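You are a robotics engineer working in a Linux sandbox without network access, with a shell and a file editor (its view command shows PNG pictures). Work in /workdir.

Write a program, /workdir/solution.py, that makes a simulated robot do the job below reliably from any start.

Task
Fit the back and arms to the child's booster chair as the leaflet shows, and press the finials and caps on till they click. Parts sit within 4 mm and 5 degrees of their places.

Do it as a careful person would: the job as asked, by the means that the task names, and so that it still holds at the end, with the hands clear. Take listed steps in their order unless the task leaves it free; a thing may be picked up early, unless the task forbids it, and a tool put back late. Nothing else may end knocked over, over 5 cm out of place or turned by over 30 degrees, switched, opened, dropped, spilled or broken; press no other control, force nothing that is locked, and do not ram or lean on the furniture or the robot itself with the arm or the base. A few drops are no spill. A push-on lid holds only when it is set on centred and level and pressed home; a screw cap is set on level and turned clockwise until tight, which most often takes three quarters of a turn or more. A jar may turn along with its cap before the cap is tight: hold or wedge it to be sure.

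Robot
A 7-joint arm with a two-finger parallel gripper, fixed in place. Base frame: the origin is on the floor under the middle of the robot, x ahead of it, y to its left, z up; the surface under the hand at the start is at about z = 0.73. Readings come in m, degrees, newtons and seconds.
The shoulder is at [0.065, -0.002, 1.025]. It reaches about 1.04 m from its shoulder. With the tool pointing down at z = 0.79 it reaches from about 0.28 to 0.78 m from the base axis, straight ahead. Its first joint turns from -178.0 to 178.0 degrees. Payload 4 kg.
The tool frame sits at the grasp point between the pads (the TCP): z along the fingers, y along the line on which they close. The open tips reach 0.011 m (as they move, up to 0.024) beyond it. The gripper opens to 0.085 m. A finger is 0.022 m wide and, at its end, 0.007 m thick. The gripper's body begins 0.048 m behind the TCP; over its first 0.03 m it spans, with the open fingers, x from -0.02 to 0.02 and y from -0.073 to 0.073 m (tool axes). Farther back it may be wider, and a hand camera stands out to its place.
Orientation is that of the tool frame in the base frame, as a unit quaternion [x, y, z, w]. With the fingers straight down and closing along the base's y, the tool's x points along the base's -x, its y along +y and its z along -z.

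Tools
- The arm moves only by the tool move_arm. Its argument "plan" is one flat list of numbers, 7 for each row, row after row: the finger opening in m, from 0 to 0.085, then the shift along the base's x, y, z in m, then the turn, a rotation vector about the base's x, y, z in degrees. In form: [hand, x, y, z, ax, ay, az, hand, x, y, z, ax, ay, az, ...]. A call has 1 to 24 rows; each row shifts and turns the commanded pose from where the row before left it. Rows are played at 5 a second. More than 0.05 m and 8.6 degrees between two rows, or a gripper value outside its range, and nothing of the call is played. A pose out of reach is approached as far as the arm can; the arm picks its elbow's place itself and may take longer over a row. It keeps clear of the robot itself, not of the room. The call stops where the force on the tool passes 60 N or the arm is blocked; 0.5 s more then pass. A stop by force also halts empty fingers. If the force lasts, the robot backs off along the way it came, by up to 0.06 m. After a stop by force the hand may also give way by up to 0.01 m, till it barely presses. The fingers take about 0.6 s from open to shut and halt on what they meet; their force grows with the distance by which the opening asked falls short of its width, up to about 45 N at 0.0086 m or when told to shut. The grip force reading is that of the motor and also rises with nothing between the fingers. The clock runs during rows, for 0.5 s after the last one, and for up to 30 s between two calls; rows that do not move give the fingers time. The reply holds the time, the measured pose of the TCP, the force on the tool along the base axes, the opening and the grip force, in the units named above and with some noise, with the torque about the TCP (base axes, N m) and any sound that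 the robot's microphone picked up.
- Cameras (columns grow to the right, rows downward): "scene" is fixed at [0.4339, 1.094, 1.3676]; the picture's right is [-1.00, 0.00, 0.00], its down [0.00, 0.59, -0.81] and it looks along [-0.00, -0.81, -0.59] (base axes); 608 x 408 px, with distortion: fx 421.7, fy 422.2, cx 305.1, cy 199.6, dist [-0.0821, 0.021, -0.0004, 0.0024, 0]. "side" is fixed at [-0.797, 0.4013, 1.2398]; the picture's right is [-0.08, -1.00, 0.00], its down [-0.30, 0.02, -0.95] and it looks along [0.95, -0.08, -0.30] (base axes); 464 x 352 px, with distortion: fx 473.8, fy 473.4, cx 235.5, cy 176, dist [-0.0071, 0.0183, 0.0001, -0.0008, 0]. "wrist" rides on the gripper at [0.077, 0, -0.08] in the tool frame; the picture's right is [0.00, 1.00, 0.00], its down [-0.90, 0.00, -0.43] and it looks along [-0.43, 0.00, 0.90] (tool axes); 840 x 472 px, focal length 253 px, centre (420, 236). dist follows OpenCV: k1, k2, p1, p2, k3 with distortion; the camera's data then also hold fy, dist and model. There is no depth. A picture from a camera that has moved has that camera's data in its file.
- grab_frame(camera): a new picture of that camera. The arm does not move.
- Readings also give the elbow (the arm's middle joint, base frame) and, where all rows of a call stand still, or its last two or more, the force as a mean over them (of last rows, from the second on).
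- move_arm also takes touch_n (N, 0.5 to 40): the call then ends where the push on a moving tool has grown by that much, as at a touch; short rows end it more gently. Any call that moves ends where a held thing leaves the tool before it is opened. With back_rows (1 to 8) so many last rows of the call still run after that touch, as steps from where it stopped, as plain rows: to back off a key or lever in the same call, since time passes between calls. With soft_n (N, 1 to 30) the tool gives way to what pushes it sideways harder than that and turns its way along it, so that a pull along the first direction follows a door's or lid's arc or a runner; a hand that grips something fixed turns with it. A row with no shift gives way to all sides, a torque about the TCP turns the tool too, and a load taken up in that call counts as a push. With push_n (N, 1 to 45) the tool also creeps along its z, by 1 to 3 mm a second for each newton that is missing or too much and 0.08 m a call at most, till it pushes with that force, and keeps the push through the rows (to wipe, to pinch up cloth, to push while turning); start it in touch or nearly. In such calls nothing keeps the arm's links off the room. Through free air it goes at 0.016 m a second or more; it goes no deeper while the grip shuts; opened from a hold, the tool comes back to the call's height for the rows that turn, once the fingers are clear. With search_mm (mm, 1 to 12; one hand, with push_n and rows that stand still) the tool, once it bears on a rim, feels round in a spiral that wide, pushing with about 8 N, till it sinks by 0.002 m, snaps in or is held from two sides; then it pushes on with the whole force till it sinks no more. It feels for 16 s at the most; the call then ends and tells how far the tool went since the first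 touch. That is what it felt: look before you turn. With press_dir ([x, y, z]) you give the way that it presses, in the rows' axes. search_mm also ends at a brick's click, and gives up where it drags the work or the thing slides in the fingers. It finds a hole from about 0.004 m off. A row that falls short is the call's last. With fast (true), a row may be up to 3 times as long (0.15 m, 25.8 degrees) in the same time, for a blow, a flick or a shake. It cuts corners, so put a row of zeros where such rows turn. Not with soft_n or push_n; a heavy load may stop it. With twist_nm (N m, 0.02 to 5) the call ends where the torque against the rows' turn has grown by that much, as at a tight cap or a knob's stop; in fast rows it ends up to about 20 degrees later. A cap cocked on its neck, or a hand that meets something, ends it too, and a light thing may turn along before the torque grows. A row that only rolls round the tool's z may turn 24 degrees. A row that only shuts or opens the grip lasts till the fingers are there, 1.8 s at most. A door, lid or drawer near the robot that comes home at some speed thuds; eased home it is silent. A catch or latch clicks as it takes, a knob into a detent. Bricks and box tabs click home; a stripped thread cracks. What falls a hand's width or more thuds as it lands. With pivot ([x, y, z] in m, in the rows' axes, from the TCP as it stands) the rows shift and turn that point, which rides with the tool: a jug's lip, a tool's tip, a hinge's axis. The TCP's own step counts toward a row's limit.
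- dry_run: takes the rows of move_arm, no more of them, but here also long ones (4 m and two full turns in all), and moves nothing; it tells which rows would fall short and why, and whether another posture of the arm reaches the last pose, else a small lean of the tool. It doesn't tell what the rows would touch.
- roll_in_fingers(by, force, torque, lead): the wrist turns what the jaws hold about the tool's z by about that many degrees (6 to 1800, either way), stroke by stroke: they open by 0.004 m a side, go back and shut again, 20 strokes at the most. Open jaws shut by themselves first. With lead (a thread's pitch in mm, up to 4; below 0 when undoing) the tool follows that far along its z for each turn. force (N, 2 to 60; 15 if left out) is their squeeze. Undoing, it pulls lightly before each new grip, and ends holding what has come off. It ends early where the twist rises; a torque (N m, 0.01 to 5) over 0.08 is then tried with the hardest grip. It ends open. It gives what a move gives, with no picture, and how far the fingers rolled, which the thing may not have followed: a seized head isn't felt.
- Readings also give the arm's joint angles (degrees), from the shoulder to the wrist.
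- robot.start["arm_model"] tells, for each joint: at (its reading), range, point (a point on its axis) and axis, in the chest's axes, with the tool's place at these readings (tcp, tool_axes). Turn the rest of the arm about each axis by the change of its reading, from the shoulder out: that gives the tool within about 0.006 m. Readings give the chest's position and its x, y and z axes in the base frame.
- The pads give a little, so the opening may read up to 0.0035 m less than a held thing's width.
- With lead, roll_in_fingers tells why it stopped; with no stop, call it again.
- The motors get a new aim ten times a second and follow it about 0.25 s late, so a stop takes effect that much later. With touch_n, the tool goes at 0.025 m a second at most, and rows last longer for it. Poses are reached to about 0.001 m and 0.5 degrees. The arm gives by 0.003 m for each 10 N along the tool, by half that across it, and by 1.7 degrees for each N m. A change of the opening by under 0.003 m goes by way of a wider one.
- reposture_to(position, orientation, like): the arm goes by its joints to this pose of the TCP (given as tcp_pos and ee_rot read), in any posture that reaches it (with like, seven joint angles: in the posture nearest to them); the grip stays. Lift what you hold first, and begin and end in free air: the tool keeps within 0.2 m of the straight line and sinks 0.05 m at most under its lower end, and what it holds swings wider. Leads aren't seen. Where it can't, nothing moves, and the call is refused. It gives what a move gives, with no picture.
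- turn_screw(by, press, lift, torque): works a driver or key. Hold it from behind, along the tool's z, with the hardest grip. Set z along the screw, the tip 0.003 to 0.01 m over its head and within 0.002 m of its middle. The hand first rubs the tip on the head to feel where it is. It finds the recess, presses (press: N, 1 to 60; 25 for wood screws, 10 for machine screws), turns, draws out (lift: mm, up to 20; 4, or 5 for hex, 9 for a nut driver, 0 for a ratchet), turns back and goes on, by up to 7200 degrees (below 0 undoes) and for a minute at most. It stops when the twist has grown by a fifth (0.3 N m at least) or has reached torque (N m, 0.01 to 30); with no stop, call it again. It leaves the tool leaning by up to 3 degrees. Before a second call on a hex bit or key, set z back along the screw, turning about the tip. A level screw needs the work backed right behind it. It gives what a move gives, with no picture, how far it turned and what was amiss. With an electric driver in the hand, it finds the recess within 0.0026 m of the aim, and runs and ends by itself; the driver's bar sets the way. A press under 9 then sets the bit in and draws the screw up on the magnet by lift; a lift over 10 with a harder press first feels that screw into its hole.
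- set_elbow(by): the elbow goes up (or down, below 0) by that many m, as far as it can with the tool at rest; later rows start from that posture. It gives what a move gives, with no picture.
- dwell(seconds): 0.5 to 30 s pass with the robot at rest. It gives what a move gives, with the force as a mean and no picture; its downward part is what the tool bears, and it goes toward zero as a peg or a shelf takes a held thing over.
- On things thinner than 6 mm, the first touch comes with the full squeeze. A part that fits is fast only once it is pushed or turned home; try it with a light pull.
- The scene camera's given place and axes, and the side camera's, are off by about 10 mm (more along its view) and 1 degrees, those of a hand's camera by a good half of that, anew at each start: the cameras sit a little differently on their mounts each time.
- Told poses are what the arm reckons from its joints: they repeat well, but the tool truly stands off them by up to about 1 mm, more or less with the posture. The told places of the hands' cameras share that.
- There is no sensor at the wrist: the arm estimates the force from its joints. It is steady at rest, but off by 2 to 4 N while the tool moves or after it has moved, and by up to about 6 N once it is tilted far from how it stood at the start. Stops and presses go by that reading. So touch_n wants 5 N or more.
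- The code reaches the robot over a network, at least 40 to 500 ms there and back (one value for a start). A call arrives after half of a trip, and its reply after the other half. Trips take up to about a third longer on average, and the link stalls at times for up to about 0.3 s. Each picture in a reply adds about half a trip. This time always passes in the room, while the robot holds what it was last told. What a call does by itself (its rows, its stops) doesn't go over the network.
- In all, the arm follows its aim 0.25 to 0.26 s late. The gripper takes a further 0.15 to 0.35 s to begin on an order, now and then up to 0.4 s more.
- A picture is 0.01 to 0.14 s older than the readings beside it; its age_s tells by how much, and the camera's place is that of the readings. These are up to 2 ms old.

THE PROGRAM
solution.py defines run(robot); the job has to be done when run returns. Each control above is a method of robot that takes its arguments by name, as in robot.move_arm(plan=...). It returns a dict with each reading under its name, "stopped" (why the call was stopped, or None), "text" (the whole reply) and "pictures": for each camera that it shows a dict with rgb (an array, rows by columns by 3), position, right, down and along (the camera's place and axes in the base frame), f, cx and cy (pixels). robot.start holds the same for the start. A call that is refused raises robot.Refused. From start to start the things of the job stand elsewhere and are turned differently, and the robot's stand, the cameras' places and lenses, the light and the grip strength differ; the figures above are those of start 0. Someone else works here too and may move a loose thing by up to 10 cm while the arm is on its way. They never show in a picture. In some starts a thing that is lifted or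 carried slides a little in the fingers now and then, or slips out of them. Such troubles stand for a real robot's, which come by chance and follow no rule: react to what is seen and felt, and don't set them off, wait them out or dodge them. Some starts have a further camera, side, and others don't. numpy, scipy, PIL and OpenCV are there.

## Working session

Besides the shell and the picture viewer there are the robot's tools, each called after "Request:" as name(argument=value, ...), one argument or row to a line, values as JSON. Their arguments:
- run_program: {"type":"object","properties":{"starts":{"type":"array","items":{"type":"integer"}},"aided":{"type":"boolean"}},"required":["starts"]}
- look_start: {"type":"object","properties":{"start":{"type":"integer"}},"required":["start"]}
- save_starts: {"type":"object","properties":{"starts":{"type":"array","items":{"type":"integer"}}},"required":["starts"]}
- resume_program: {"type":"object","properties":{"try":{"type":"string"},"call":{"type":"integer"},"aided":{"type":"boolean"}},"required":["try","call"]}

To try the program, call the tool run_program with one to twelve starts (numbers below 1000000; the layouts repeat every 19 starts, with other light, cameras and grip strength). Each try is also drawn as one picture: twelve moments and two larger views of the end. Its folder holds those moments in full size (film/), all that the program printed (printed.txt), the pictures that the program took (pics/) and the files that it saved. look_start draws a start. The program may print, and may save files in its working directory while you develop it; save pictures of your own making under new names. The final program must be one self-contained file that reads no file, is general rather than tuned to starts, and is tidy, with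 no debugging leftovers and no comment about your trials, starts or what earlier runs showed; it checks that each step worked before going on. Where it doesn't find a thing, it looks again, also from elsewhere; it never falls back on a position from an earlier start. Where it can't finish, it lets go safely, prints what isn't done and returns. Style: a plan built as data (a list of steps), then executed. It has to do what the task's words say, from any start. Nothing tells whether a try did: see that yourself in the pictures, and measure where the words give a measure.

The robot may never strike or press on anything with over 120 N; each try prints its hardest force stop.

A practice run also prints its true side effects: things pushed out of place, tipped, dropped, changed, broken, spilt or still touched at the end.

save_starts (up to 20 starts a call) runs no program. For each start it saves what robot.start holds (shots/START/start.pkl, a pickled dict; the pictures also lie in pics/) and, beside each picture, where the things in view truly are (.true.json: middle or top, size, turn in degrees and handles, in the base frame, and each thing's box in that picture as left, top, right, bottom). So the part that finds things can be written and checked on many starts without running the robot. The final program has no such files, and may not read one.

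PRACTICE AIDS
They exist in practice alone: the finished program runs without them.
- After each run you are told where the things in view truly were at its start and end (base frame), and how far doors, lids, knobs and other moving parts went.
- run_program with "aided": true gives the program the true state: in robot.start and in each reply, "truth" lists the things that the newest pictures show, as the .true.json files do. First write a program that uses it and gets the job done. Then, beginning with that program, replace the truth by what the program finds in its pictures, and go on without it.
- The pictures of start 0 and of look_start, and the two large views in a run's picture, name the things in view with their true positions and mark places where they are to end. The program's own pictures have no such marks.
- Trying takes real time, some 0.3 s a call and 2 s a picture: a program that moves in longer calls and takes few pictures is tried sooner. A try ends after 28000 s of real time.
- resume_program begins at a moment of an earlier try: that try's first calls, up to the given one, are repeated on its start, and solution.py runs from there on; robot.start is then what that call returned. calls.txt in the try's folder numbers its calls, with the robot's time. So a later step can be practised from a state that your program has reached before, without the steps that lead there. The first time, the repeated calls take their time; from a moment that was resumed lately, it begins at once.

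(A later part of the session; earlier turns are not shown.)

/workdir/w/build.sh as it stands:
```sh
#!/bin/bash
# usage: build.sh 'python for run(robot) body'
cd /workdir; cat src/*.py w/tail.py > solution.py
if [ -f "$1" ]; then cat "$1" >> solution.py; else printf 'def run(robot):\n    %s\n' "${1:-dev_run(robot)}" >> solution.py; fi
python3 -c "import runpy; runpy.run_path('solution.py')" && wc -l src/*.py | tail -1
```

```bash
cd /workdir; cat src/g_plan.py
```

```text
# --------------------------------------------------------------------------- choosing grasps and ways

TIP_GAP = 0.0015
DETOURS = np.array([(reach * np.sin(a), reach * np.cos(a), rise) for rise in (0, 0.025, 0.06, 0.1, 0.15, 0.2, 0.26)
                    for reach, count in ((0, 1), (0.05, 8), (0.12, 8), (0.22, 8)) for a in np.arange(count) * np.pi / 4])[1:]


# A way to move a thing: where it lands, the tool in its axes before and after the fingers shut, and what it lands in.
Choice = namedtuple("Choice", "cost thing target grasp hold grip host", defaults=[None] * 6)
NO_WAY = Choice(np.inf)


def cheapest(choices):
    return min(choices, key=lambda choice: choice.cost, default=NO_WAY)


class Planner:
    """Weighs ways to handle things; with unrest it varies its grasps, so as not to repeat one that has failed."""

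    def __init__(self, world, kin):
        self.world, self.kin, self.unrest, self.chance = world, kin, 0.0, np.random.default_rng(0)

    def strain(self, poses, rise):
        """How awkward these tool poses are for the arm, also when raised; infinite if out of reach."""
        slack = np.minimum(self.kin.slack(poses), self.kin.slack(poses.raised(rise)))
        strain = 3 * (1 - np.minimum(slack, 1)) ** 2 + (self.kin.joints(poses)[6] / 130) ** 2 + 9 * (1 + poses.R[..., 2, 2])
        return np.where(slack > 0, strain, np.inf)

    def cost(self, poses, opening, rise, ignoring=(), wanted=True):
        """The strain, and how tight it is for the open hand on its way down to these poses."""
        cost, body = np.where(wanted, self.strain(poses, rise), np.inf), hand_balls(opening)
        body, fine = body[body[:, 2] < fingertip(opening) - 0.01], np.isfinite(cost)
        if fine.any():
            gaps = np.min([self.world.clearance(poses[fine].raised(dz).carry(body), ignoring) for dz in (0, 0.02, 0.04, 0.065)], 0)
            cost[fine] += np.where(gaps > 0.002, (np.maximum(0.01 - gaps, 0) / 0.003) ** 2, np.inf)
        return cost + self.unrest * (self.chance.random(cost.shape) - 0.5)

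    def over_floor(self, poses, grip):
        """These tool poses, lifted till the fingertips clear what is under them."""
        tips = [[x, y, fingertip(grip.width), 0] for x in (-0.011, 0.011) for y in np.array([-0.5, 0.5]) * (grip.opening + 0.01)]
        tips = poses.carry(np.array(tips))[..., :3]
        lift = np.maximum((self.world.floor(tips) + TIP_GAP - tips[..., 2]).max(-1), 0)
        return poses.shifted(lift[..., None] * (UP - poses.R[..., 2, 1:2] * poses.R[..., 1]))

    def picks(self, thing, rough=False):
        """The ways to take the thing as it lies: for each grip, their costs and the tool in the thing's axes."""
        if isinstance(thing.host, Arm):
            holds = gather([thing.place.inverse()])
            return [(thing.host.held_by, np.zeros(1), holds, holds)] * (rough or not thing.host.held_by.rough)
        picks = []
        for grip in thing.kind.grips:
            if rough or not grip.rough:
                aimed = thing.pose * thing.kind.spins[None] * grip.grasps[:, None]
                poses, slope = self.over_floor(aimed, grip), abs(aimed.R[..., 2, :])
                bite = slope @ [0.011, -grip.width / 2, fingertip(grip.width) - grip.depth] - (poses.p - aimed.p)[..., 2]
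                costs = self.cost(poses, grip.opening, 0.05, wanted=(bite > 0.002) & (slope[..., 1] < 0.51))
                costs += grip.costs[:, None] + 40 * slope[..., 1] ** 2
                ways = np.nonzero(costs.min(1) < np.inf)[0]
                best = ways, costs[ways].argmin(1)
                grasps = thing.pose.inverse() * poses[best]
                holds = thing.kind.spins[best[1]] * grip.holds[ways]
                holds = holds.shifted((poses.p - aimed.p)[best] @ thing.pose.R)
                picks += [(grip, costs[best], grasps, holds)] * bool(len(ways))
        return picks

    def choose(self, thing, picks, target, rise):
        """The best of the picks for setting the thing down at the target."""
        choices, spins = [], thing.kind.spins
        foot = target(np.vstack([thing.kind.balls[:4, :3] + 0.029 * UP, 0.009 * heading(np.arange(0, 360, 45))]))
        hiders = self.world.hiders(thing, self.world.seat) + [0, 0, 0, 0.002]
        for grip, costs, grasps, holds in picks:
            poses = target * spins[None] * holds[:, None]
            lifted = self.over_floor(poses, grip)
            level = (abs(poses.R[..., 2, 1]) < 0.27) & (norm(lifted.p - poses.p) < 0.006)
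            costs = costs[:, None] + self.cost(lifted, grip.opening, rise, [thing], level) + 40 * poses.R[..., 2, 1] ** 2
            for at in zip(*np.nonzero(costs < costs.min() + 8)):
                costs[at] += 8 * behind(hiders, poses[at](CAMERA), foot).mean()
            way, spin = np.unravel_index(costs.argmin(), costs.shape)
            choices.append(Choice(costs.min(), thing, target * spins[spin], grasps[way], holds[way], grip))
        return cheapest(choices)

    def direct(self, thing, target):
        """The best way to bring the thing straight to its place on the chair."""
        return self.choose(thing, self.picks(thing), target, thing.kind.stages[0])

    def pressing(self, thing):
        """The best pose of the shut fingers on top of the thing."""
        top = at_height(thing.middle, thing.pose(thing.kind.solids[0].top)[2])
        yaw, pitch = (v.ravel() for v in np.meshgrid(np.arange(-150, 151, 30), (0, 10, 20)))
        R = hand(self.kin.outward(top) + yaw, pitch)
        tools = Pose(top - fingertip(0.0) * R[..., 2], R)
        return tools[self.cost(tools, 0.0, 0.03, [thing]).argmin()]

    def free_spots(self, thing, rest):
        """Poses with room round them at which the thing may lie, the handiest first."""
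        yaws = range(0, 360, 30) if rest.period else (0,)
        side, radius, yaw = (v.ravel() for v in np.meshgrid(np.arange(-60, 61, 3), np.arange(0.38, 0.69, 0.025), yaws))
        side = side + self.kin.outward(self.world.seat.pose.p)
        middle = rest.pose(thing.kind.middle) * [1, 1, 0]
        spots = Pose.flat(at_height(self.kin.shoulder, TABLE) + radius[:, None] * heading(side), side + yaw)
        poses = spots * rest.pose.shifted(-middle)
        room = self.world.room(poses.carry(thing.kind.balls), [thing])
        costs = apart(spots.p, thing.middle) / 0.1 + (0.04 - room) / 0.005 + abs(radius - 0.55) / 0.1
        order = [i for i in np.argsort(costs) if room[i] > 0.012]
        while order:
            yield poses[order[0]]
            order = [i for i in order if apart(spots.p[i], spots.p[order[0]]) > 0.05 or yaw[i] != yaw[order[0]]]

    def parking(self, thing, picks, target):
        """The best way to set the thing down in the rack or on the table so that it can go on from there to the target."""
        choices, before, rack = [], (thing.pose, thing.host), self.world.rack
        holes = [pose for host, pose in self.world.free_holes(thing.kind, exact=True) if host is rack]
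        for host, spots in [(rack, holes)] + [(None, self.free_spots(thing, rest)) for rest in thing.kind.rests[:2]]:
            tried = 0
            for spot in islice(spots, 60 * bool(picks)):
                choice = self.choose(thing, picks, spot, thing.kind.stages[0] if host else 0.03)
                if choice.cost < np.inf:
                    thing.put(spot, host)
                    onward = self.direct(thing, target).cost
                    thing.put(*before)
                    choices.append(choice._replace(cost=choice.cost + min(onward, 40) + tried / 4, host=host))
                    tried += 1
                    if tried > min(4 * cheapest(choices).cost - 8, 30):
                        break
        return cheapest(choices)

    def viewpoints(self, point):
        """Tool poses from which the camera sees the point from all sides, each as near as there is room for."""
        body, hidden = hand_balls(0.0), self.world.hiders() * [1, 1, 1, 0.9]
        hidden = hidden[norm(hidden[:, :3] - point) > hidden[:, 3] + 0.005]
        far, steep, yaw, pitch = (v.ravel() for v in np.meshgrid((0.17, 0.23, 0.3), (42, 55, 68), range(-120, 121, 30), (0, 20, 40)))
        out, poses = self.kin.outward(point), []
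        for side in out + np.array([180, 120, 60, 0, -60, -120]):
            eyes = point + far[:, None] * (np.cos(np.radians(steep))[:, None] * heading(side) + np.outer(np.sin(np.radians(steep)), UP))
            tools = Pose(eyes, hand(out + yaw, pitch)) * Pose(-CAMERA)
            rays = np.einsum("nij,ni->nj", tools.R, unit(point - eyes))
            right, down, along = (rays @ CAMERA_AXES).T
            costs = self.strain(tools, 0.0) + far / 0.02 + steep / 6 + (1 - along) * 6
            wanted = (abs(right) < 1.2 * along) & (abs(down) < 0.7 * along) & np.isfinite(costs)
            wanted &= ~behind(body[norm(body[:, :3] - CAMERA) > body[:, 3] + 0.02] + [0, 0, 0, 0.008], CAMERA, CAMERA + rays)
            wanted &= ~behind(hidden, point, eyes)
            wanted[wanted] = self.world.clearance(tools[wanted].carry(body)) > 0.025
            poses += [tools[np.where(wanted, costs, np.inf).argmin()]] * bool(wanted.any())
        return poses

    def pulling(self, thing, length):
        """The best way to hook the thing and draw it this far toward the robot, or as far as there is room."""
        world, choices, inward = self.world, [], unit((self.kin.shoulder - thing.pose.p) * [1, 1, 0])
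        others = [t for t in world.things if t is thing or (thing.kind is SEAT and t.host is None and t.kind.grips)]
        for hook in thing.kind.hooks:
            tool = thing.pose * hook
            outline = np.pad(thing.pose(thing.kind.solids[0].rim) * [1, 1, 0] + (TABLE + 0.008) * UP, ((0, 0), (0, 1)))
            for swerve in (0, 8, -8, 16, -16):
                way = -heading(bearing(tool.R[:, 0]) + swerve)
                if way @ inward > 0.6:
                    shifts = np.outer(np.arange(0, length / (way @ inward) + 0.005, 0.005), way)
                    costs = self.cost(Pose.flat(shifts, 0 * shifts[:, 0]) * tool, HOOK_OPENING, 0.05, [thing])
                    outlines = outline + np.pad(shifts, ((0, 0), (0, 1)))[:, None]
                    room = world.gaps(outlines, np.ones(outlines.shape[:2]), others)
                    overhang = -world.ground.chart.read(world.ground.edge, outlines).min(1)
                    wanted = min(room[0], 0.006 if thing.kind is SEAT else 0.035)
                    free = np.cumprod(np.isfinite(costs) & (room >= wanted) & (overhang < 0.01)).sum()
                    if free > 2:
                        cost = costs[:free].max() + (swerve / 12) ** 2 + (len(shifts) - free) + 4 * (hook.p[2] < -0.01)
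                        choices.append(Choice(cost, thing, thing.pose.shifted(shifts[free - 1]), hook))
        return cheapest(choices)

    def too_far(self):
        """How much nearer the seat has to be for the arm to reach all its places."""
        seat = self.world.seat.pose
        places = [(kind, place) for kind, place in CHAIR if not self.world.standing_at(seat * place)]
        for length in np.arange(0, 0.25, 0.005):
            nearer = seat.shifted(-length * heading(self.kin.outward(seat.p)))
            tools = [(nearer * place * kind.spins[None] * kind.grips[0].holds[:, None], kind.stages[0]) for kind, place in places]
            if all(self.kin.slack(poses.raised(rise))[(poses.R[..., 2, 2] < -0.93)].max() > 0.15 for poses, rise in tools):
                return length
        return 0.0


class Route:
    """The quickest clear way for the hand (body, as balls) from start to goal, by up to two detour points.

    Its legs are straight in polar poses; rows are shorter where it is tight."""

    def __init__(self, world, kin, start, goal, body, ignoring=()):
        self.world, self.kin, self.body, self.ignoring = world, kin, body, ignoring
        self.ends = gather([start, goal])
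        self.gaps, self.least = world.clearance(self.ends.carry(body), ignoring), min(0.0, *kin.slack(self.ends)) - 0.01
        first, last = kin.polar(start), kin.polar(goal)
        for self.margin in (0.016, 0.007):
            for stops in self.ways(first, last):
                legs = [self.leg(a, b) for a, b in zip(stops, stops[1:])]
                if all(legs):
                    self.rows = [pose for leg in legs for pose in leg + leg[-1:]][:-1]
                    return
        raise NoWay("there is no clear way")

    def ways(self, first, last):
        """The stops of ways that look clear at a few places, the quickest first."""
        yield [first, last]
        a, b = self.detours(first), self.detours(last)
        out, home = (self.length(end, vias) + 1.5 * (np.arange(len(vias)) > 0) for end, vias in ((first, a), (last, b)))
        lengths = (out[:, None] + self.length(a[:, None], b[None]) + home).ravel()
        order = np.argsort(lengths)
        order = order[self.kin.slack(self.kin.pose((a[:, None] + b[None]).reshape(-1, 6)[order] / 2)) > self.least]
        for batch in range(0, min(len(order), 6000), 150):
            pairs = np.column_stack(np.unravel_index(order[batch:batch + 150], (len(a), len(b))))
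            for i, j in pairs[self.looks_clear(a[pairs[:, 0]], b[pairs[:, 1]])]:
                yield [first] + [a[i]] * bool(i) + [b[j]] * bool(j) + [last]

    def detours(self, end):
        """One end of the way and the points round it; the hand may come upright there, and leans out where it must."""
        kin, vias = self.kin, end + np.pad(DETOURS * [np.degrees(1 / end[1]), 1, 1], ((0, 0), (0, 3)))
        if norm(end[4:]) > 24:
            vias = np.vstack([vias, vias * [1, 1, 1, 1, 0, 0]])
        for _ in range(4):
            vias[norm(kin.wrist(kin.pose(vias))) > kin.upper + kin.fore - 0.015, 4:] += 7 * heading(end[3])[:2]
        return np.vstack([end, vias[self.looks_clear(np.tile(end, (len(vias), 1)), vias)]])

    def looks_clear(self, a, b):
        left = np.arange(len(a))
        for share in (0.5, 0.2, 0.8, 1.0, 0.35, 0.65, 0.1, 0.9):
            if len(left):
                left = left[self.room(a[left] + share * (b[left] - a[left])) >= 0]
        return left

    def room(self, polars):
        """The clearance at these poses; below zero where it is less than is wanted there."""
        poses = self.kin.pose(polars)
        wanted = np.minimum(self.margin, (self.gaps - 0.002 + 0.15 * norm(poses.p[:, None] - self.ends.p)).min(1))
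        clear = self.world.clearance(poses.carry(self.body), self.ignoring)
        return np.where((clear >= wanted) & (self.kin.slack(poses) > self.least), np.maximum(clear, 0), -1)

    @staticmethod
    def length(a, b):
        """How many rows a leg takes at full speed."""
        d, radius = b - a, (a[..., 1] + b[..., 1]) / 2
        shift = np.hypot(np.radians(d[..., 0]) * radius, norm(d[..., 1:3]))
        return np.maximum(shift / 0.046, np.hypot(d[..., 0] + d[..., 3], norm(d[..., 4:])) / 8.0)

    def leg(self, a, b):
        rows = self.length(a, b)
        shares = np.linspace(0, 1, int(5 * rows) + 2)
        clear = self.room(a + np.outer(shares, b - a))
        if clear.min() < 0:
            return None
        pace = np.cumsum(np.r_[0, np.maximum(1, 0.025 / np.maximum(clear[1:], 0.006))]) * shares[1] * rows
        shares = np.interp(np.linspace(0, pace[-1], int(pace[-1]) + 2)[1:], pace, shares)
        return list(self.kin.pose(a + np.outer(shares, b - a)))
```

```bash
cd /workdir; cat src/e_arm.py src/f_world.py
```

```text
# --------------------------------------------------------------------------- the arm

class Kinematics:
    """The arm as shoulder, elbow and wrist, with the elbow straight up."""

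    def __init__(self, start):
        model = start["arm_model"]
        points = np.array(model["point"]) + start["chest position"]
        self.shoulder = at_height(points[0], points[1][2])
        self.upper = norm(points[3] - points[1])
        self.fore = norm(points[5] - points[3])
        self.tool = norm(np.array(model["tcp"]) + start["chest position"] - points[5])

    def outward(self, p):
        return bearing(p - self.shoulder)

    def polar(self, pose):
        """A tool pose as bearing and radius from the shoulder, height, yaw from that bearing, pitch and roll."""
        yaw, roll, pitch = Rotation.from_matrix(pose.R @ DOWN).as_euler("ZXY", degrees=True)
        out = self.outward(pose.p)
        return np.array([out, apart(pose.p, self.shoulder), pose.p[2], wrap(yaw - out), -pitch, -roll])

    def pose(self, polar):
        out, radius, z, yaw, pitch, roll = np.array(polar, float).T
        place = at_height(self.shoulder, 0) + radius[..., None] * heading(out)
        return Pose(place, hand(out + yaw, pitch, roll)).raised(z)

    def wrist(self, pose):
        return pose.p - self.tool * pose.R[..., 2] - self.shoulder

    def joints(self, pose):
        z, w, a, b = pose.R[..., 2], self.wrist(pose), self.upper, self.fore
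        bend = np.arccos(np.clip((dot(w, w) - a * a - b * b) / (2 * a * b), -1, 1))
        lift = np.arctan2(norm(w[..., :2]), w[..., 2]) - np.arctan2(b * np.sin(bend), a + b * np.cos(bend))
        out, left, slope = heading(bearing(w)), heading(bearing(w) + 90), (lift + bend)[..., None]
        along, under = np.sin(slope) * out + np.cos(slope) * UP, np.cos(slope) * out - np.sin(slope) * UP
        swivel = np.arctan2(-dot(z, left), dot(z, under))
        hinge = np.cos(swivel)[..., None] * left + np.sin(swivel)[..., None] * under
        spin = np.arctan2(dot(pose.R[..., 0], hinge), -dot(pose.R[..., 1], hinge))
        tilt = np.arccos(np.clip(dot(z, along), -1, 1))
        return np.array([bearing(w), *np.degrees([lift, 0 * lift, bend, swivel, tilt, spin])])

    def slack(self, pose):
        """How far the pose is from the nearest limit: 1 or more is easy, under 0 is not to be tried."""
        q, spare = self.joints(pose), self.upper + self.fore - 0.008 - norm(self.wrist(pose))
        return np.min([spare / 0.03, (138 - q[3]) / 10, (q[5] - 12) / 12, (112 - q[5]) / 8,
                       (100 - abs(q[4])) / 30, (174 - abs(q[6])) / 15], axis=0)


class Arm:
    """Straight moves of the tool, with the commanded pose (aim) kept in step with the robot's."""

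    def __init__(self, robot):
        self.robot, self.kin, self.reply = robot, Kinematics(robot.start), robot.start
        self.aim, self.opening, self.clicks, self.held_by = self.pose, min(self.gap, 0.085), 0, None

    @property
    def pose(self):
        return Pose(self.reply["tcp_pos"], Rotation.from_quat(self.reply["ee_rot"]).as_matrix())

    @property
    def force(self):
        return np.array(self.reply.get("mean force", self.reply["force"]), float)

    @property
    def gap(self):
        return self.reply["finger_gap"]

    def play(self, rows, **options):
        """Plays rows of (shift, turn); gives why it stopped early, or None."""
        for i in range(0, len(rows), 24):
            plan = [float(v) for row in rows[i:i + 24] for v in (self.opening, *row)]
            self.reply = self.robot.move_arm(plan=plan, **options)
            self.clicks += any(line.startswith("heard") and ("snap" in line or "click" in line) for line in self.reply["text"].splitlines())
            stop = self.reply["stopped"] or next((key for key in self.reply if key.startswith("out of reach")), None)
            if stop:
                self.aim = self.pose
            if self.held_by and self.gap < 0.003:
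                self.held_by = None
                raise Slipped("the part slipped out of the fingers")
            if stop:
                return stop
        return None

    def rows_through(self, poses, step, swing):
        rows = []
        for pose in poses:
            shift, rotation = pose.p - self.aim.p, turn_between(self.aim.R, pose.R)
            count = int(max(1, np.ceil(norm(shift) / step), np.ceil(norm(rotation) / swing)))
            rows += [np.r_[shift, rotation] / count] * count
            self.aim = pose
        return rows

    def move(self, *poses, step=0.049):
        stop = self.play(self.rows_through(poses, step, 8.5))
        if stop:
            raise Trouble(f"a move ended early ({stop})")

    def rise(self, height):
        """Goes straight up, as far as the arm reaches."""
        self.play(self.rows_through([self.aim.raised(height)], 0.02, 8.5))

    def feel(self, *poses, newtons=8.0, step=0.004):
        """Moves slowly through the poses; True if it touched something on the way."""
        return self.play(self.rows_through(poses, step, 2.0), touch_n=newtons) is not None

    def grip(self, opening):
        self.opening, self.held_by = float(opening), None
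        self.play([np.zeros(6)])

    def picture(self, camera="wrist"):
        return self.robot.grab_frame(camera=camera)["pictures"][camera]

    def raise_elbow(self):
        """Brings the elbow back up if it has wandered to one side."""
        left = heading(bearing(self.kin.wrist(self.pose)) + 90)
        if abs((self.reply["elbow"] - self.kin.shoulder) @ left) > 0.08:
            self.reply = self.robot.set_elbow(by=0.15)
            self.aim = self.pose

    def face(self, outward):
        """Draws the hand in, swings it to that side and only there unwinds the joints."""
        now = self.kin.polar(self.aim)
        self.move(self.kin.pose([now[0], 0.33, 1.07, *now[3:]]))
        self.raise_elbow()
        self.move(*self.kin.pose([[now[0] + a, 0.33, 1.07, *now[3:]] for a in np.linspace(0, wrap(outward - now[0]), 6)]))
        pose = self.kin.pose([outward, 0.33, 1.07, 0, 0, 0])
        self.reply = self.robot.reposture_to(position=pose.p.tolist(), like=self.kin.joints(pose).tolist(),
                                             orientation=Rotation.from_matrix(pose.R).as_quat().tolist())
        self.aim = self.pose if self.reply["stopped"] else pose


# --------------------------------------------------------------------------- what is where

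SLIDE = np.array([0.006, 0.006, 0, 0, 0, 3.0])
SETTLED = np.array([0.004, 0.004, 0.0007, 0.15, 0.15, 2.0])
LEANING = np.array([0.0003, 0.0003, 0.0005, 1.0, 1.0, 0])
SEATED = np.array([0.002, 0.002, 0.001, 1.5, 1.5, 1.5])
FALLEN = np.array([0.004, 0.004, 0.003, 3.0, 3.0, 3.0])
ROLLED = np.array([0.004, 0.004, 0.0007, 0, 0, 15.0])


class Thing:
    """A part; one that sits in or on a host moves with it. An unsure one is to be looked at closely."""

    def __init__(self, kind, pose, host=None):
        self.kind, self.fitted, self.unsure = kind, False, False
        self.put(pose, host)

    def put(self, pose, host=None):
        self.host, self.place = host, host.pose.inverse() * pose if host else pose

    @property
    def pose(self):
        return self.host.pose * self.place if self.host else self.place

    @property
    def balls(self):
        return self.pose.carry(self.kind.balls)

    @property
    def middle(self):
        return self.pose(self.kind.middle)

    @property
    def stands(self):
        """Whether it is a turned part on end, which a spin leaves alike."""
        return self.kind.round and abs(self.pose.R[2, 2]) > 0.7

    def bounds(self, margin=0.0):
        balls = self.balls
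        return (balls[:, :3] - balls[:, 3:]).min(0) - margin, (balls[:, :3] + balls[:, 3:]).max(0) + margin

    def distance(self, points):
        return self.kind.distance(self.pose.local(points))


class Assembly:
    """A host with the parts that stand on it, as one shape in its axes; of the loose pegs in the rack, only the feet."""

    def __init__(self, host, parts):
        self.members, self.found = [(host.kind, Pose())] + [(part.kind, part.place) for part in parts], {}
        self.height = 0.04 if host.kind is RACK else np.inf

    def edges(self, eye):
        key = next((seen for seen in self.found if norm(eye - seen) < 0.02), tuple(eye))
        if key not in self.found:
            found = []
            for kind, place in self.members:
                points, normals, tints = kind.edges(place.local(eye))
                others = [at.carry(other.balls) for other, at in self.members[1:] if at is not place] + [np.zeros((0, 4))]
                points = place(points)
                keep = ~behind(np.vstack(others), eye, points) & ((not kind.grips) | (points[:, 2] > 0.002)) & (points[:, 2] < self.height)
                found.append((points[keep], normals[keep] @ place.R.T, tints[keep]))
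            self.found[key] = [np.vstack(column) for column in zip(*found)]
        return self.found[key]


class Ground:
    """The table: its edges, the low clutter on it, and what stands in the way beyond the work."""

    def __init__(self, views, things, shoulder):
        seat = things[0].pose.p
        self.chart = chart = Chart(views, seat, 0.7, 0.004)
        stack, middle = chart.stack(chart.points(TABLE)), chart.layer(TABLE + 0.01)
        known = np.min([t.distance(chart.points(TABLE + 0.005)) for t in things], axis=0)
        plain = (stack.mean(-1) > -0.9) & (stack @ RED < 0.3)
        pale, offset = np.where(plain, stack @ PALE, np.inf).min(0), chart.xy - seat[:2]
        seen = np.isfinite(pale)
        pale = np.clip(pale - np.median(pale[seen & (norm(offset) < 0.25)]), 0, 0.3) * (known > 0.02)

        def border(angle, cells):
            """The sharpest end of the wood across this direction, as (sharpness, angle, distance)."""
            bins = np.clip(offset[cells] @ heading(angle)[:2] / chart.cell + 0.5, 0, 170).astype(int)
            profile = np.bincount(bins, pale[cells], 171) / (np.bincount(bins, minlength=171) + 5)
            step = np.correlate(profile, np.array([-1, -1, -1, -3, -3, -3, 3, 3, 3, 1, 1, 1]) / 12)[20:]
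            return step.max(), angle, (step.argmax() + 25.5) * chart.cell

        near = seen & (norm(offset) < 0.5)
        _, facing, depth = max(border(bearing(shoulder - seat) + a, near) for a in np.arange(-50, 50, 1.0))
        inland, walled = depth - offset @ heading(facing)[:2], np.full(pale.shape, 1.0)
        strip = seen & (inland > 0.01) & (inland < 0.4)
        for side in (-90, 90):
            _, angle, length = border(facing + side, strip)
            within = length - offset @ heading(angle)[:2]
            if (pale[strip & (within < -0.01)] > 0.1).mean() > 0.85:
                walled = np.minimum(walled, within)
        on_table, shade = (inland > 0.01) & (walled > 0.01) & (known > 0.012), middle.mean(-1)
        dark = shade - cv2.medianBlur(np.uint8(np.clip(100 * shade + 128, 0, 255)), 75) / 100 + 1.28 < -0.3
        clutter = self.patches(on_table & dark & (abs(middle @ RED - 0.17) < 0.12) & (pale < 0.29), 2, 0.012) & (known > 0.022)
        foreign = self.patches(on_table & seen & (pale > 0.17) & (shade > -0.5) & (inland > 0.1) & ~clutter, 6, 0.008)
        out = chart.xy - shoulder[:2]
        radius, sector, begins = norm(out), (bearing(out) + 180).astype(int), np.full(361, np.inf)
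        np.minimum.at(begins, sector[foreign], radius[foreign])
        self.clutter, self.wall, self.beyond = self.signed(clutter), np.float32(walled), self.signed(radius >= begins[sector])
        self.edge, self.shoulder = np.float32(np.min([inland, walled, self.beyond], axis=0)), shoulder

    def patches(self, cells, spur, area):
        """The large patches that these cells form, with gaps filled in and specks and spurs left out."""
        cells, filled = cells.astype(np.uint8), np.zeros(cells.shape, np.uint8)
        for operation, radius in ((cv2.MORPH_OPEN, 1), (cv2.MORPH_CLOSE, 7), (cv2.MORPH_OPEN, spur)):
            cells = cv2.morphologyEx(cells, operation, disc(radius))
        for contour in cv2.findContours(cells, cv2.RETR_EXTERNAL, cv2.CHAIN_APPROX_SIMPLE)[0]:
            if cv2.contourArea(contour) * self.chart.cell ** 2 > area:
                cv2.fillPoly(filled, [contour], 1)
        return filled > 0

    def signed(self, cells):
        """Distance to these cells, below zero within them."""
        outside, inside = (cv2.distanceTransform(m.astype(np.uint8), cv2.DIST_L2, 5) for m in (~cells, cells))
        return (np.minimum(outside, 250) - inside - np.sign(outside - inside) / 2) * np.float32(self.chart.cell)

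    def distance(self, points):
        """How far these places are from all that; what stands beyond the work, as the leaflet does, leans back."""
        wall, clutter = (self.chart.read(grid, points) for grid in (self.wall, self.clutter))
        height, outward = points[..., 2] - TABLE, unit(points[..., :2] - self.shoulder[:2])
        beyond = self.chart.read(self.beyond, points[..., :2] - 0.45 * (height[..., None] - 0.02) * outward)
        return np.min([wall, beyond, height, np.hypot(np.maximum(clutter, 0), np.maximum(height - 0.02, 0))], axis=0)

    def inland(self, points):
        """How far these places are from the table's edge and from clutter."""
        return np.minimum(self.chart.read(self.edge, points), self.chart.read(self.clutter, points))


class World:
    """What is known of the table and the things on it; while it is tidy, all parts lie as they were laid out."""

    def __init__(self):
        self.forget()

    def forget(self):
        self.things, self.mirages, self.mount, self.tidy = [], [], np.zeros(6), True
        self.seat = self.rack = self.ground = self.lost_at = None

    def all(self, kind):
        return [t for t in self.things if t.kind is kind]

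    def guests(self, host):
        return [t for t in self.things if t.host is host]

    def spare(self, kind=None):
        """The parts that are still to be fitted."""
        return [t for t in self.things if t.kind.grips and not t.fitted and kind in (None, t.kind)]

    def standing_at(self, pose):
        return next((t for t in self.things if t.kind.grips and norm(t.pose.p - pose.p) < 0.008), None)

    @contextmanager
    def imagining(self, things):
        self.things += things
        try:
            yield
        finally:
            self.things = [t for t in self.things if t not in things]

    def gaps(self, balls, gaps, ignoring):
        points = balls[..., :3]
        for thing in self.things:
            if thing not in ignoring:
                low, high = thing.bounds(0.09)
                near = ((points > low) & (points < high)).all(-1)
                gaps[near] = np.minimum(gaps[near], thing.distance(points[near]))
        return np.minimum((gaps - balls[..., 3]).min(-1), 0.04)

    def clearance(self, balls, ignoring=()):
        """The least gap between the balls (last axis but one) and anything else."""
        return self.gaps(balls, self.ground.distance(balls[..., :3]), ignoring)

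    def room(self, balls, ignoring=()):
        """The same for balls that lie on the table, with its edge counted in."""
        return self.gaps(balls, self.ground.inland(balls[..., :3]), ignoring)

    def floor(self, points):
        """The height of the table, the rack or the seat under these places."""
        heights = np.full(points.shape[:-1], TABLE)
        for thing, slab in ((self.rack, RACK.solids[0]), (self.seat, PLANK), (self.seat, CUSHION)):
            over = (abs(thing.pose.local(points) - slab.middle)[..., :2] < slab.half[:2] + 0.002).all(-1)
            heights[over] = thing.pose.p[2] + slab.middle[2] + slab.half[2] + 0.001
        return heights

    def hiders(self, *ignoring):
        return np.vstack([t.balls for t in self.things if t not in ignoring] + [np.zeros((0, 4))])

    def fit(self, thing, views, doubt=None, reach=0.006, shade=None):
        """Unless told otherwise, a loose thing may have slid, and one that stands in a hole may lean."""
        kind, pose = thing.kind, thing.pose
        doubt = (LEANING if thing.host else SLIDE) if doubt is None else doubt
        shade = 0.5 * (kind in PEGS and thing.host is not self.rack) if shade is None else shade
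        sunk = kind in PEGS and thing.host is not None
        return Fit(kind, pose, views, doubt * np.r_[np.ones(5), not thing.stands], reach, self.hiders(thing, thing.host),
                   pose.p[2] + 0.002 if sunk else 0.0, frame=pose if thing.host else Pose(thing.middle), shade=shade)

    def fit_host(self, host, views, doubt=SLIDE, reach=0.005, ignoring=()):
        """The pose of the seat or the rack, by the parts on it as well."""
        parts = [t for t in self.guests(host) if t not in ignoring]
        return Fit(Assembly(host, parts), host.pose, views, doubt, reach, self.hiders(host, *parts))

    def find_seat(self, chart):
        fits = []
        for _, cushion in chart.search(*SEAT.rests[0][:2], SEAT_TOP, most=2):
            for quarter in range(4):
                guess = cushion.nudged([0, 0, 0, 0, 0, 90 * quarter]).nudged([0, 0.018, 0, 0, 0, 0])
                fits.append(Fit(SEAT, guess, chart.views, 2 * SLIDE, 0.012, mount=None if self.mount.any() else self.mount))
                for view in chart.views:
                    view.pose = view.told.nudged(self.mount)
        best = max(fits, key=lambda fit: fit.support, default=None)
        if best is None or best.support < 0.5:
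            return False
        if self.seat is None:
            self.seat = Thing(SEAT, best.pose)
            self.things.append(self.seat)
        self.seat.put(best.pose)
        return True

    def calibrate(self, views):
        """Puts the wrist camera's place right, so that all views agree on the seat."""
        for reach in (0.015, 0.005):
            fit = Fit(SEAT, self.seat.pose, views, 2 * SLIDE, reach, mount=self.mount)
            self.mount = fit.mount
            self.seat.put(fit.pose)
        return fit.support > 0.6

    def find_rack(self, chart):
        """Finds the rack by its holes and the pegs that still stand in them."""
        if self.rack is None:
            self.rack = Thing(RACK, Pose())
            self.things += [self.rack] + [Thing(kind, place, self.rack) for kind, place in RACK_HOLES]
        before, fits = self.rack.pose, []
        signs = rack_signs([self.standing_at(before * place) for _, place in RACK_HOLES])
        for _, guess in [(0, before)] + chart.search(signs, 360, RACK_TOP, self.seat.distance(chart.points(RACK_TOP)) > 0.03, 3):
            self.rack.put(guess)
            fits.append(self.fit_host(self.rack, chart.views, reach=0.008))
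        best = max(fits, key=lambda fit: (fit.support - 0.35) * fit.count)
        self.rack.put(best.pose if best.support > 0.35 else before)
        return best.support > 0.35

    def settle(self, thing, views):
        """Slides a loose thing, or leans one that stands in a hole, to where the views show it best; gives the score."""
        kind, pose, steps = thing.kind, thing.pose, np.linspace(-1, 1, 15)
        x, y, yaw = (v.ravel() for v in np.meshgrid(steps, steps, (0,) if thing.host or kind in KNOBS or thing.stands else (-3, -1.5, 0, 1.5, 3)))
        if thing.host:
            moves, pivot = Pose(np.zeros((len(x), 3)), hand(0, 4.5 * x, 4.5 * y) @ DOWN), Pose(pose.p - 0.01 * UP)
        else:
            moves, pivot = Pose.flat(np.column_stack([x, y, 0 * x]) * 0.014, yaw), Pose(thing.middle)
        poses, hidden = pivot * moves * (pivot.inverse() * pose), self.hiders(thing, thing.host)
        clear = np.vstack([view.rate(kind, pose, poses, hidden, 0.0) for view in views])
        scores = clear.sum(0) / (len(clear) + 20)
        thing.put(poses[scores.argmax()], thing.host)
        return scores.max()

    def vacant(self, points, gap):
        return (np.min([t.distance(points) for t in self.things], axis=0) > gap) & (self.ground.chart.read(self.ground.edge, points) > -0.02)

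    def free_holes(self, kind, exact=False):
        """The places in the rack and on the seat that would take a part of this kind, as (host, pose)."""
        takers = [kind] if exact or kind not in PEGS else PEGS if kind is SPINDLE else [BACK_POST, ARM_POST]
        places = [(host, host.pose * place) for host, holes in ((self.rack, RACK_HOLES), (self.seat, CHAIR))
                  for other, place in holes if other in takers]
        return [(host, pose) for host, pose in places if not self.standing_at(pose)]

    def find_loose(self, kind, chart):
        """One more part of this kind that lies on the table as it should; None if there is none."""
        places, rest = chart.points(TABLE + 0.012), kind.rests[0]
        allowed = self.vacant(places, 0.008) & (self.ground.inland(places) > -0.012)
        things = [Thing(kind, pose) for _, guess in chart.search(rest.signs, rest.period, TABLE, allowed, 16 if kind in KNOBS else 8)
                  for pose in rest.ways(guess)]
        things.sort(key=lambda thing: -self.settle(thing, chart.views))
        best = max((self.fit(thing, chart.views, reach=0.003) for thing in things[:3]), key=lambda fit: fit.support, default=None)
        return Thing(kind, best.pose) if best and best.support > 0.68 else None

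    def knob_landings(self, kind, rest, chart):
        """Where the chart may show a knob that rests so, on the table, the rack or the seat."""
        found = []
        for z in (TABLE, RACK_TOP, SEAT_TOP, CUSHION_TOP):
            places = chart.points(z + 0.01)
            allowed = self.vacant(places, 0.003) & (abs(self.floor(places) - z) < 0.005) & (self.ground.inland(places) > -0.012)
            found += [Thing(kind, pose * rest.pose) for _, pose in chart.search(rest.signs, 0, z, allowed, 10)]
        found.sort(key=lambda thing: -self.settle(thing, chart.views))
        return [Thing(kind, way) for thing in found[:3] for way in rest.ways(thing.pose * rest.pose.inverse())]

    def landings(self, kind, rest, chart):
        """Where the chart may show a long part that rests so, at any height and slope."""
        found, best = [], []
        for z in np.linspace(TABLE, CUSHION_TOP, 6):
            places = chart.points(z + 0.01)
            found += [chart.climb(rest.signs, pose) for _, pose in chart.search(rest.signs, rest.period, z, self.vacant(places, 0.0), 4)]
        for _, pose in sorted(found, key=lambda f: -f[0]):
            if self.vacant((pose * rest.pose)(kind.balls[:, :3]), 0.0).mean() > 0.7 and all(norm(pose.p - b.p) > 0.015 for b in best):
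                best.append(pose)
        things = [Thing(kind, way) for pose in best[:5] for way in rest.ways(pose)]
        things.sort(key=lambda thing: -self.settle(thing, chart.views))
        return things[:4] + [self.slid(thing, chart.views) for thing in things[:4]]

    def leanings(self, kind, chart):
        """Where the chart's views may show a peg at any slope, as it leans on the chair or the rack."""
        known, random = self.hiders(self.seat, self.rack) + [0, 0, 0, 0.001], np.random.default_rng(0)
        images = [view.ridges(known, self.ground) for view in chart.views]
        half, places = np.ptp(kind.balls[:, 2]) / 2, chart.points(TABLE)

        def shown(points):
            return sum(view.sample(image, view.pixels(points)) for view, image in zip(chart.views, images))

        def rated(lines):
            points = lines[:, :1] + np.linspace(-half, half, 25)[:, None] * unit(lines[:, 1:])
            return np.where(points[..., 2] > self.floor(points), shown(points), -1).mean(1)

        near = (self.ground.inland(places) > 0) & (np.minimum(self.seat.distance(places), self.rack.distance(places)) < 0.12)
        points = (places[near][:, None] + np.outer(np.arange(0.005, 0.2, 0.005), UP)).reshape(-1, 3)
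        points = points[np.argsort(-shown(points))[:9000]]
        points = points[self.vacant(points, 0.002) & (points[:, 2] > self.floor(points))][:2000]
        if not len(points):
            return []
        a, b = random.choice(points, (2, 50000))
        lines = np.stack([(a + b) / 2, half * unit(b - a)], 1)[abs(norm(a - b) / half - 1.3) < 0.7][:6000]
        scores, things = rated(lines), []
        while len(things) < 8 and scores.max(initial=0) > 0:
            best = lines[scores.argmax()]
            for spread in (0.006, 0.004, 0.003, 0.002, 0.001):
                tries = best + spread * (random.normal(size=(200, 2, 3)) + random.normal(size=(200, 1, 1)) * [3 * unit(best[1]), 0 * UP])
                best = tries[np.argsort(-rated(tries))[:8]].mean(0)
            scores[(norm(np.cross(lines[:, 0] - best[0], unit(best[1]))) < 0.03) | (scores == scores.max())] = 0
            for R in (turn_onto(UP, side * unit(best[1])) for side in (1, -1)):
                things.append(self.slid(Thing(kind, Pose(best[0] - R @ kind.middle, R)), chart.views))
        return things

    def standings(self, kind, views, near):
        """Where the views may show a peg that stands on its end near this place."""
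        def stood(p):
            return Pose(at_height(p, self.floor(p[None])[0] - 0.001 - kind.solids[0].z[0]))

        steps = np.linspace(-0.056, 0.056, 5)
        things = [Thing(kind, stood(near + [x, y, 0])) for x in steps for y in steps]
        things.sort(key=lambda thing: -self.settle(thing, views))
        return [Thing(kind, stood(thing.pose.p)) for thing in things if self.vacant(thing.middle, 0.008)][:2]

    def slid(self, thing, views):
        """A long thing like this one, at the place along its length where its ends show best."""
        pose = self.fit(thing, views, FALLEN, 0.004, 0.5).pose
        way, hidden = pose.R[:, 2 if thing.kind.round else 0], self.hiders()
        poses = [pose.shifted(way * length) for length in np.arange(-0.1, 0.1, 0.005)]
        clear = [np.concatenate([view.match(thing.kind, pose, 0.002, hidden, 0.0, 0.0)[3] for view in views]) for pose in poses]
        return Thing(thing.kind, poses[np.argmax([(found - 0.45).sum() for found in clear])])

    def mirage(self, kind, pose):
        """Whether a close look has already shown that there is no such part at this pose."""
        return any(other.kind is kind and norm(other.middle - pose(kind.middle)) < 0.025 for other in self.mirages)

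    def find_fallen(self, kind, views, middle, half, least):
        """One more part of this kind near the middle, however it has come to rest; None if none has the least support."""
        chart = Chart(views, middle, half, 0.004, self.hiders() * [1, 1, 1, 0.9])
        things = [Thing(kind, pose, host) for host, pose in self.free_holes(kind) if apart(pose.p, middle) < half]
        for thing in things:
            self.settle(thing, chart.views)
        if kind in PEGS:
            things += self.leanings(kind, chart)
        if kind in PEGS and self.lost_at is not None and apart(self.lost_at, middle) < half:
            things += self.standings(kind, views, self.lost_at)
        for rest in kind.rests:
            things += (self.knob_landings if kind in KNOBS else self.landings)(kind, rest, chart)
        fits = [self.fit(thing, chart.views, None if thing.host else ROLLED if kind in KNOBS else FALLEN, 0.004, 0.5) for thing in things]
        self.debug = list(zip(things, fits))
        found = [(fit, thing) for fit, thing in zip(fits, things) if fit.support > least and not self.mirage(kind, fit.pose)]
        if not found:
            return None
        fit, thing = max(found, key=lambda f: max((f[0].support - 0.55) * f[0].count, f[0].support - 0.55))
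        thing.put(fit.pose, thing.host)
        thing.unsure = True
        return thing

    def missing(self):
        kinds = [kind for kind, _ in CHAIR]
        return [kind for kind in (RAIL, ARMREST, FINIAL, CAP, *PEGS) for _ in range(kinds.count(kind) - len(self.all(kind)))]

    def take_stock(self, views):
        """Checks all that may have moved against these views, and looks for the parts that are missing."""
        chart = Chart(views, self.seat.pose.p, 0.52, 0.004)
        fit = self.fit(self.seat, views, 2 * SLIDE, 0.008)
        if fit.support > 0.6:
            self.seat.put(fit.pose)
        elif not self.find_seat(chart):
            raise Trouble("the seat was not found")
        self.find_rack(chart)
        for thing in self.spare():
            if thing.host in (None, self.rack, self.seat):
                self.settle(thing, views)
                fit = self.fit(thing, views, reach=0.003)
                thing.put(fit.pose, thing.host)
                if fit.support < (0.35 if thing.host else 0.6) and fit.count > 30:
                    self.things.remove(thing)
        for kind in self.missing():
            thing = self.find_loose(kind, chart) if self.tidy and kind not in PEGS else None
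            self.things += filter(None, [thing or self.find_fallen(kind, views, self.seat.pose.p, 0.52, 0.45)])
```

```bash
cd /workdir; sed -i 's/STATE/52/' w/x.py; w/build.sh w/x.py; grep -n "state 52\|state 45\|state 59" runs/031_start135/dev.txt
```

```text
  1944 total
297:[135 226.6] == fit (state 45) spindle 
332:[151 251.6] == fit (state 52) spindle 
367:[167 275.3] == fit (state 59) spindle 
```

Request:
resume_program(
  try="031_start135",
  call=151,
  aided=true,
)

```text
start 135: the program ran to its end; ended at 282 s after 24 calls; force stops 0; side effects: booster seat is still touched; picture: runs/032_start135/film.png
truly, at the start (base frame, m): booster chair seat middle [0.34, 0.482, 0.759], turned -45.0 degrees; chair back post middle [0.574, 0.41, 0.844], turned -44.0 degrees; chair back post middle [0.54, 0.443, 0.844], turned -44.0 degrees; chair arm post middle [0.435, 0.266, 0.795], turned -44.0 degrees; chair arm post middle [0.401, 0.3, 0.795], turned -44.0 degrees; chair spindle middle [0.539, 0.374, 0.826], turned -44.0 degrees; chair spindle middle [0.505, 0.407, 0.826], turned -44.0 degrees; chair spindle middle [0.505, 0.338, 0.826], turned -44.0 degrees; chair spindle middle [0.47, 0.371, 0.826], turned -44.0 degrees; chair spindle middle [0.47, 0.302, 0.826], turned -44.0 degrees; chair armrest middle [0.325, 0.713, 0.736], turned -52.0 degrees; chair armrest middle [0.255, 0.757, 0.736], turned -47.0 degrees; red crest rail middle [0.596, 0.294, 0.747], turned 59.0 degrees; red chair finial middle [0.192, 0.58, 0.741], turned 86.0 degrees; red chair finial middle [0.277, 0.279, 0.741], turned -107.0 degrees; dark armrest cap middle [0.434, 0.638, 0.738], turned -125.0 degrees
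truly, at the end (base frame, m): booster chair seat middle [0.34, 0.482, 0.759], turned -45.0 degrees; chair back post middle [0.482, 0.47, 0.864], turned -30.0 degrees; chair back post middle [0.329, 0.623, 0.864], turned -16.0 degrees; chair arm post middle [0.376, 0.364, 0.815], turned -30.0 degrees; chair arm post middle [0.223, 0.517, 0.815], turned -15.0 degrees; chair spindle middle [0.54, 0.374, 0.826], turned -44.0 degrees; chair spindle middle [0.505, 0.407, 0.826], turned -44.0 degrees; chair spindle middle [0.405, 0.547, 0.846], turned -15.0 degrees; chair spindle middle [0.47, 0.371, 0.826], turned -44.0 degrees; chair spindle middle [0.471, 0.301, 0.826], turned -44.0 degrees; chair armrest middle [0.27, 0.565, 0.857], turned -45.0 degrees; chair armrest middle [0.423, 0.412, 0.857], turned -45.0 degrees; red crest rail middle [0.596, 0.294, 0.747], turned 59.0 degrees; red chair finial middle [0.192, 0.58, 0.741], turned 86.0 degrees; red chair finial middle [0.277, 0.279, 0.741], turned -107.0 degrees; dark armrest cap middle [0.434, 0.638, 0.738], turned -125.0 degrees
0.0 10 z -0.3 hand [-17.   19.9   0.1] F [ 4.5 -4.3 10.4] [([0.34, 0.482, 0.759], -45.0)] [([0.34, 0.482, 0.759], -45.0)] [0. 0. 0.]
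0.0 20 z -0.1 hand [ 16.6 -11.7  -0.1] F [-6.   8.2 17.1] [([0.34, 0.482, 0.759], -45.0)] [([0.34, 0.482, 0.759], -45.0)] [0. 0. 0.]
0.05 15 z 0.6 hand [-15.4 -14.6   0. ] F [ 6.   5.9 14.9] [([0.34, 0.482, 0.759], -45.0)] [([0.34, 0.482, 0.759], -45.0)] [0. 0. 0.]
0.05 25 z 0.9 hand [16.3 20.  -1.2] F [-10.   -8.7  23.3] [([0.34, 0.482, 0.759], -45.0)] [([0.34, 0.482, 0.759], -45.0)] [0. 0. 0.]
```

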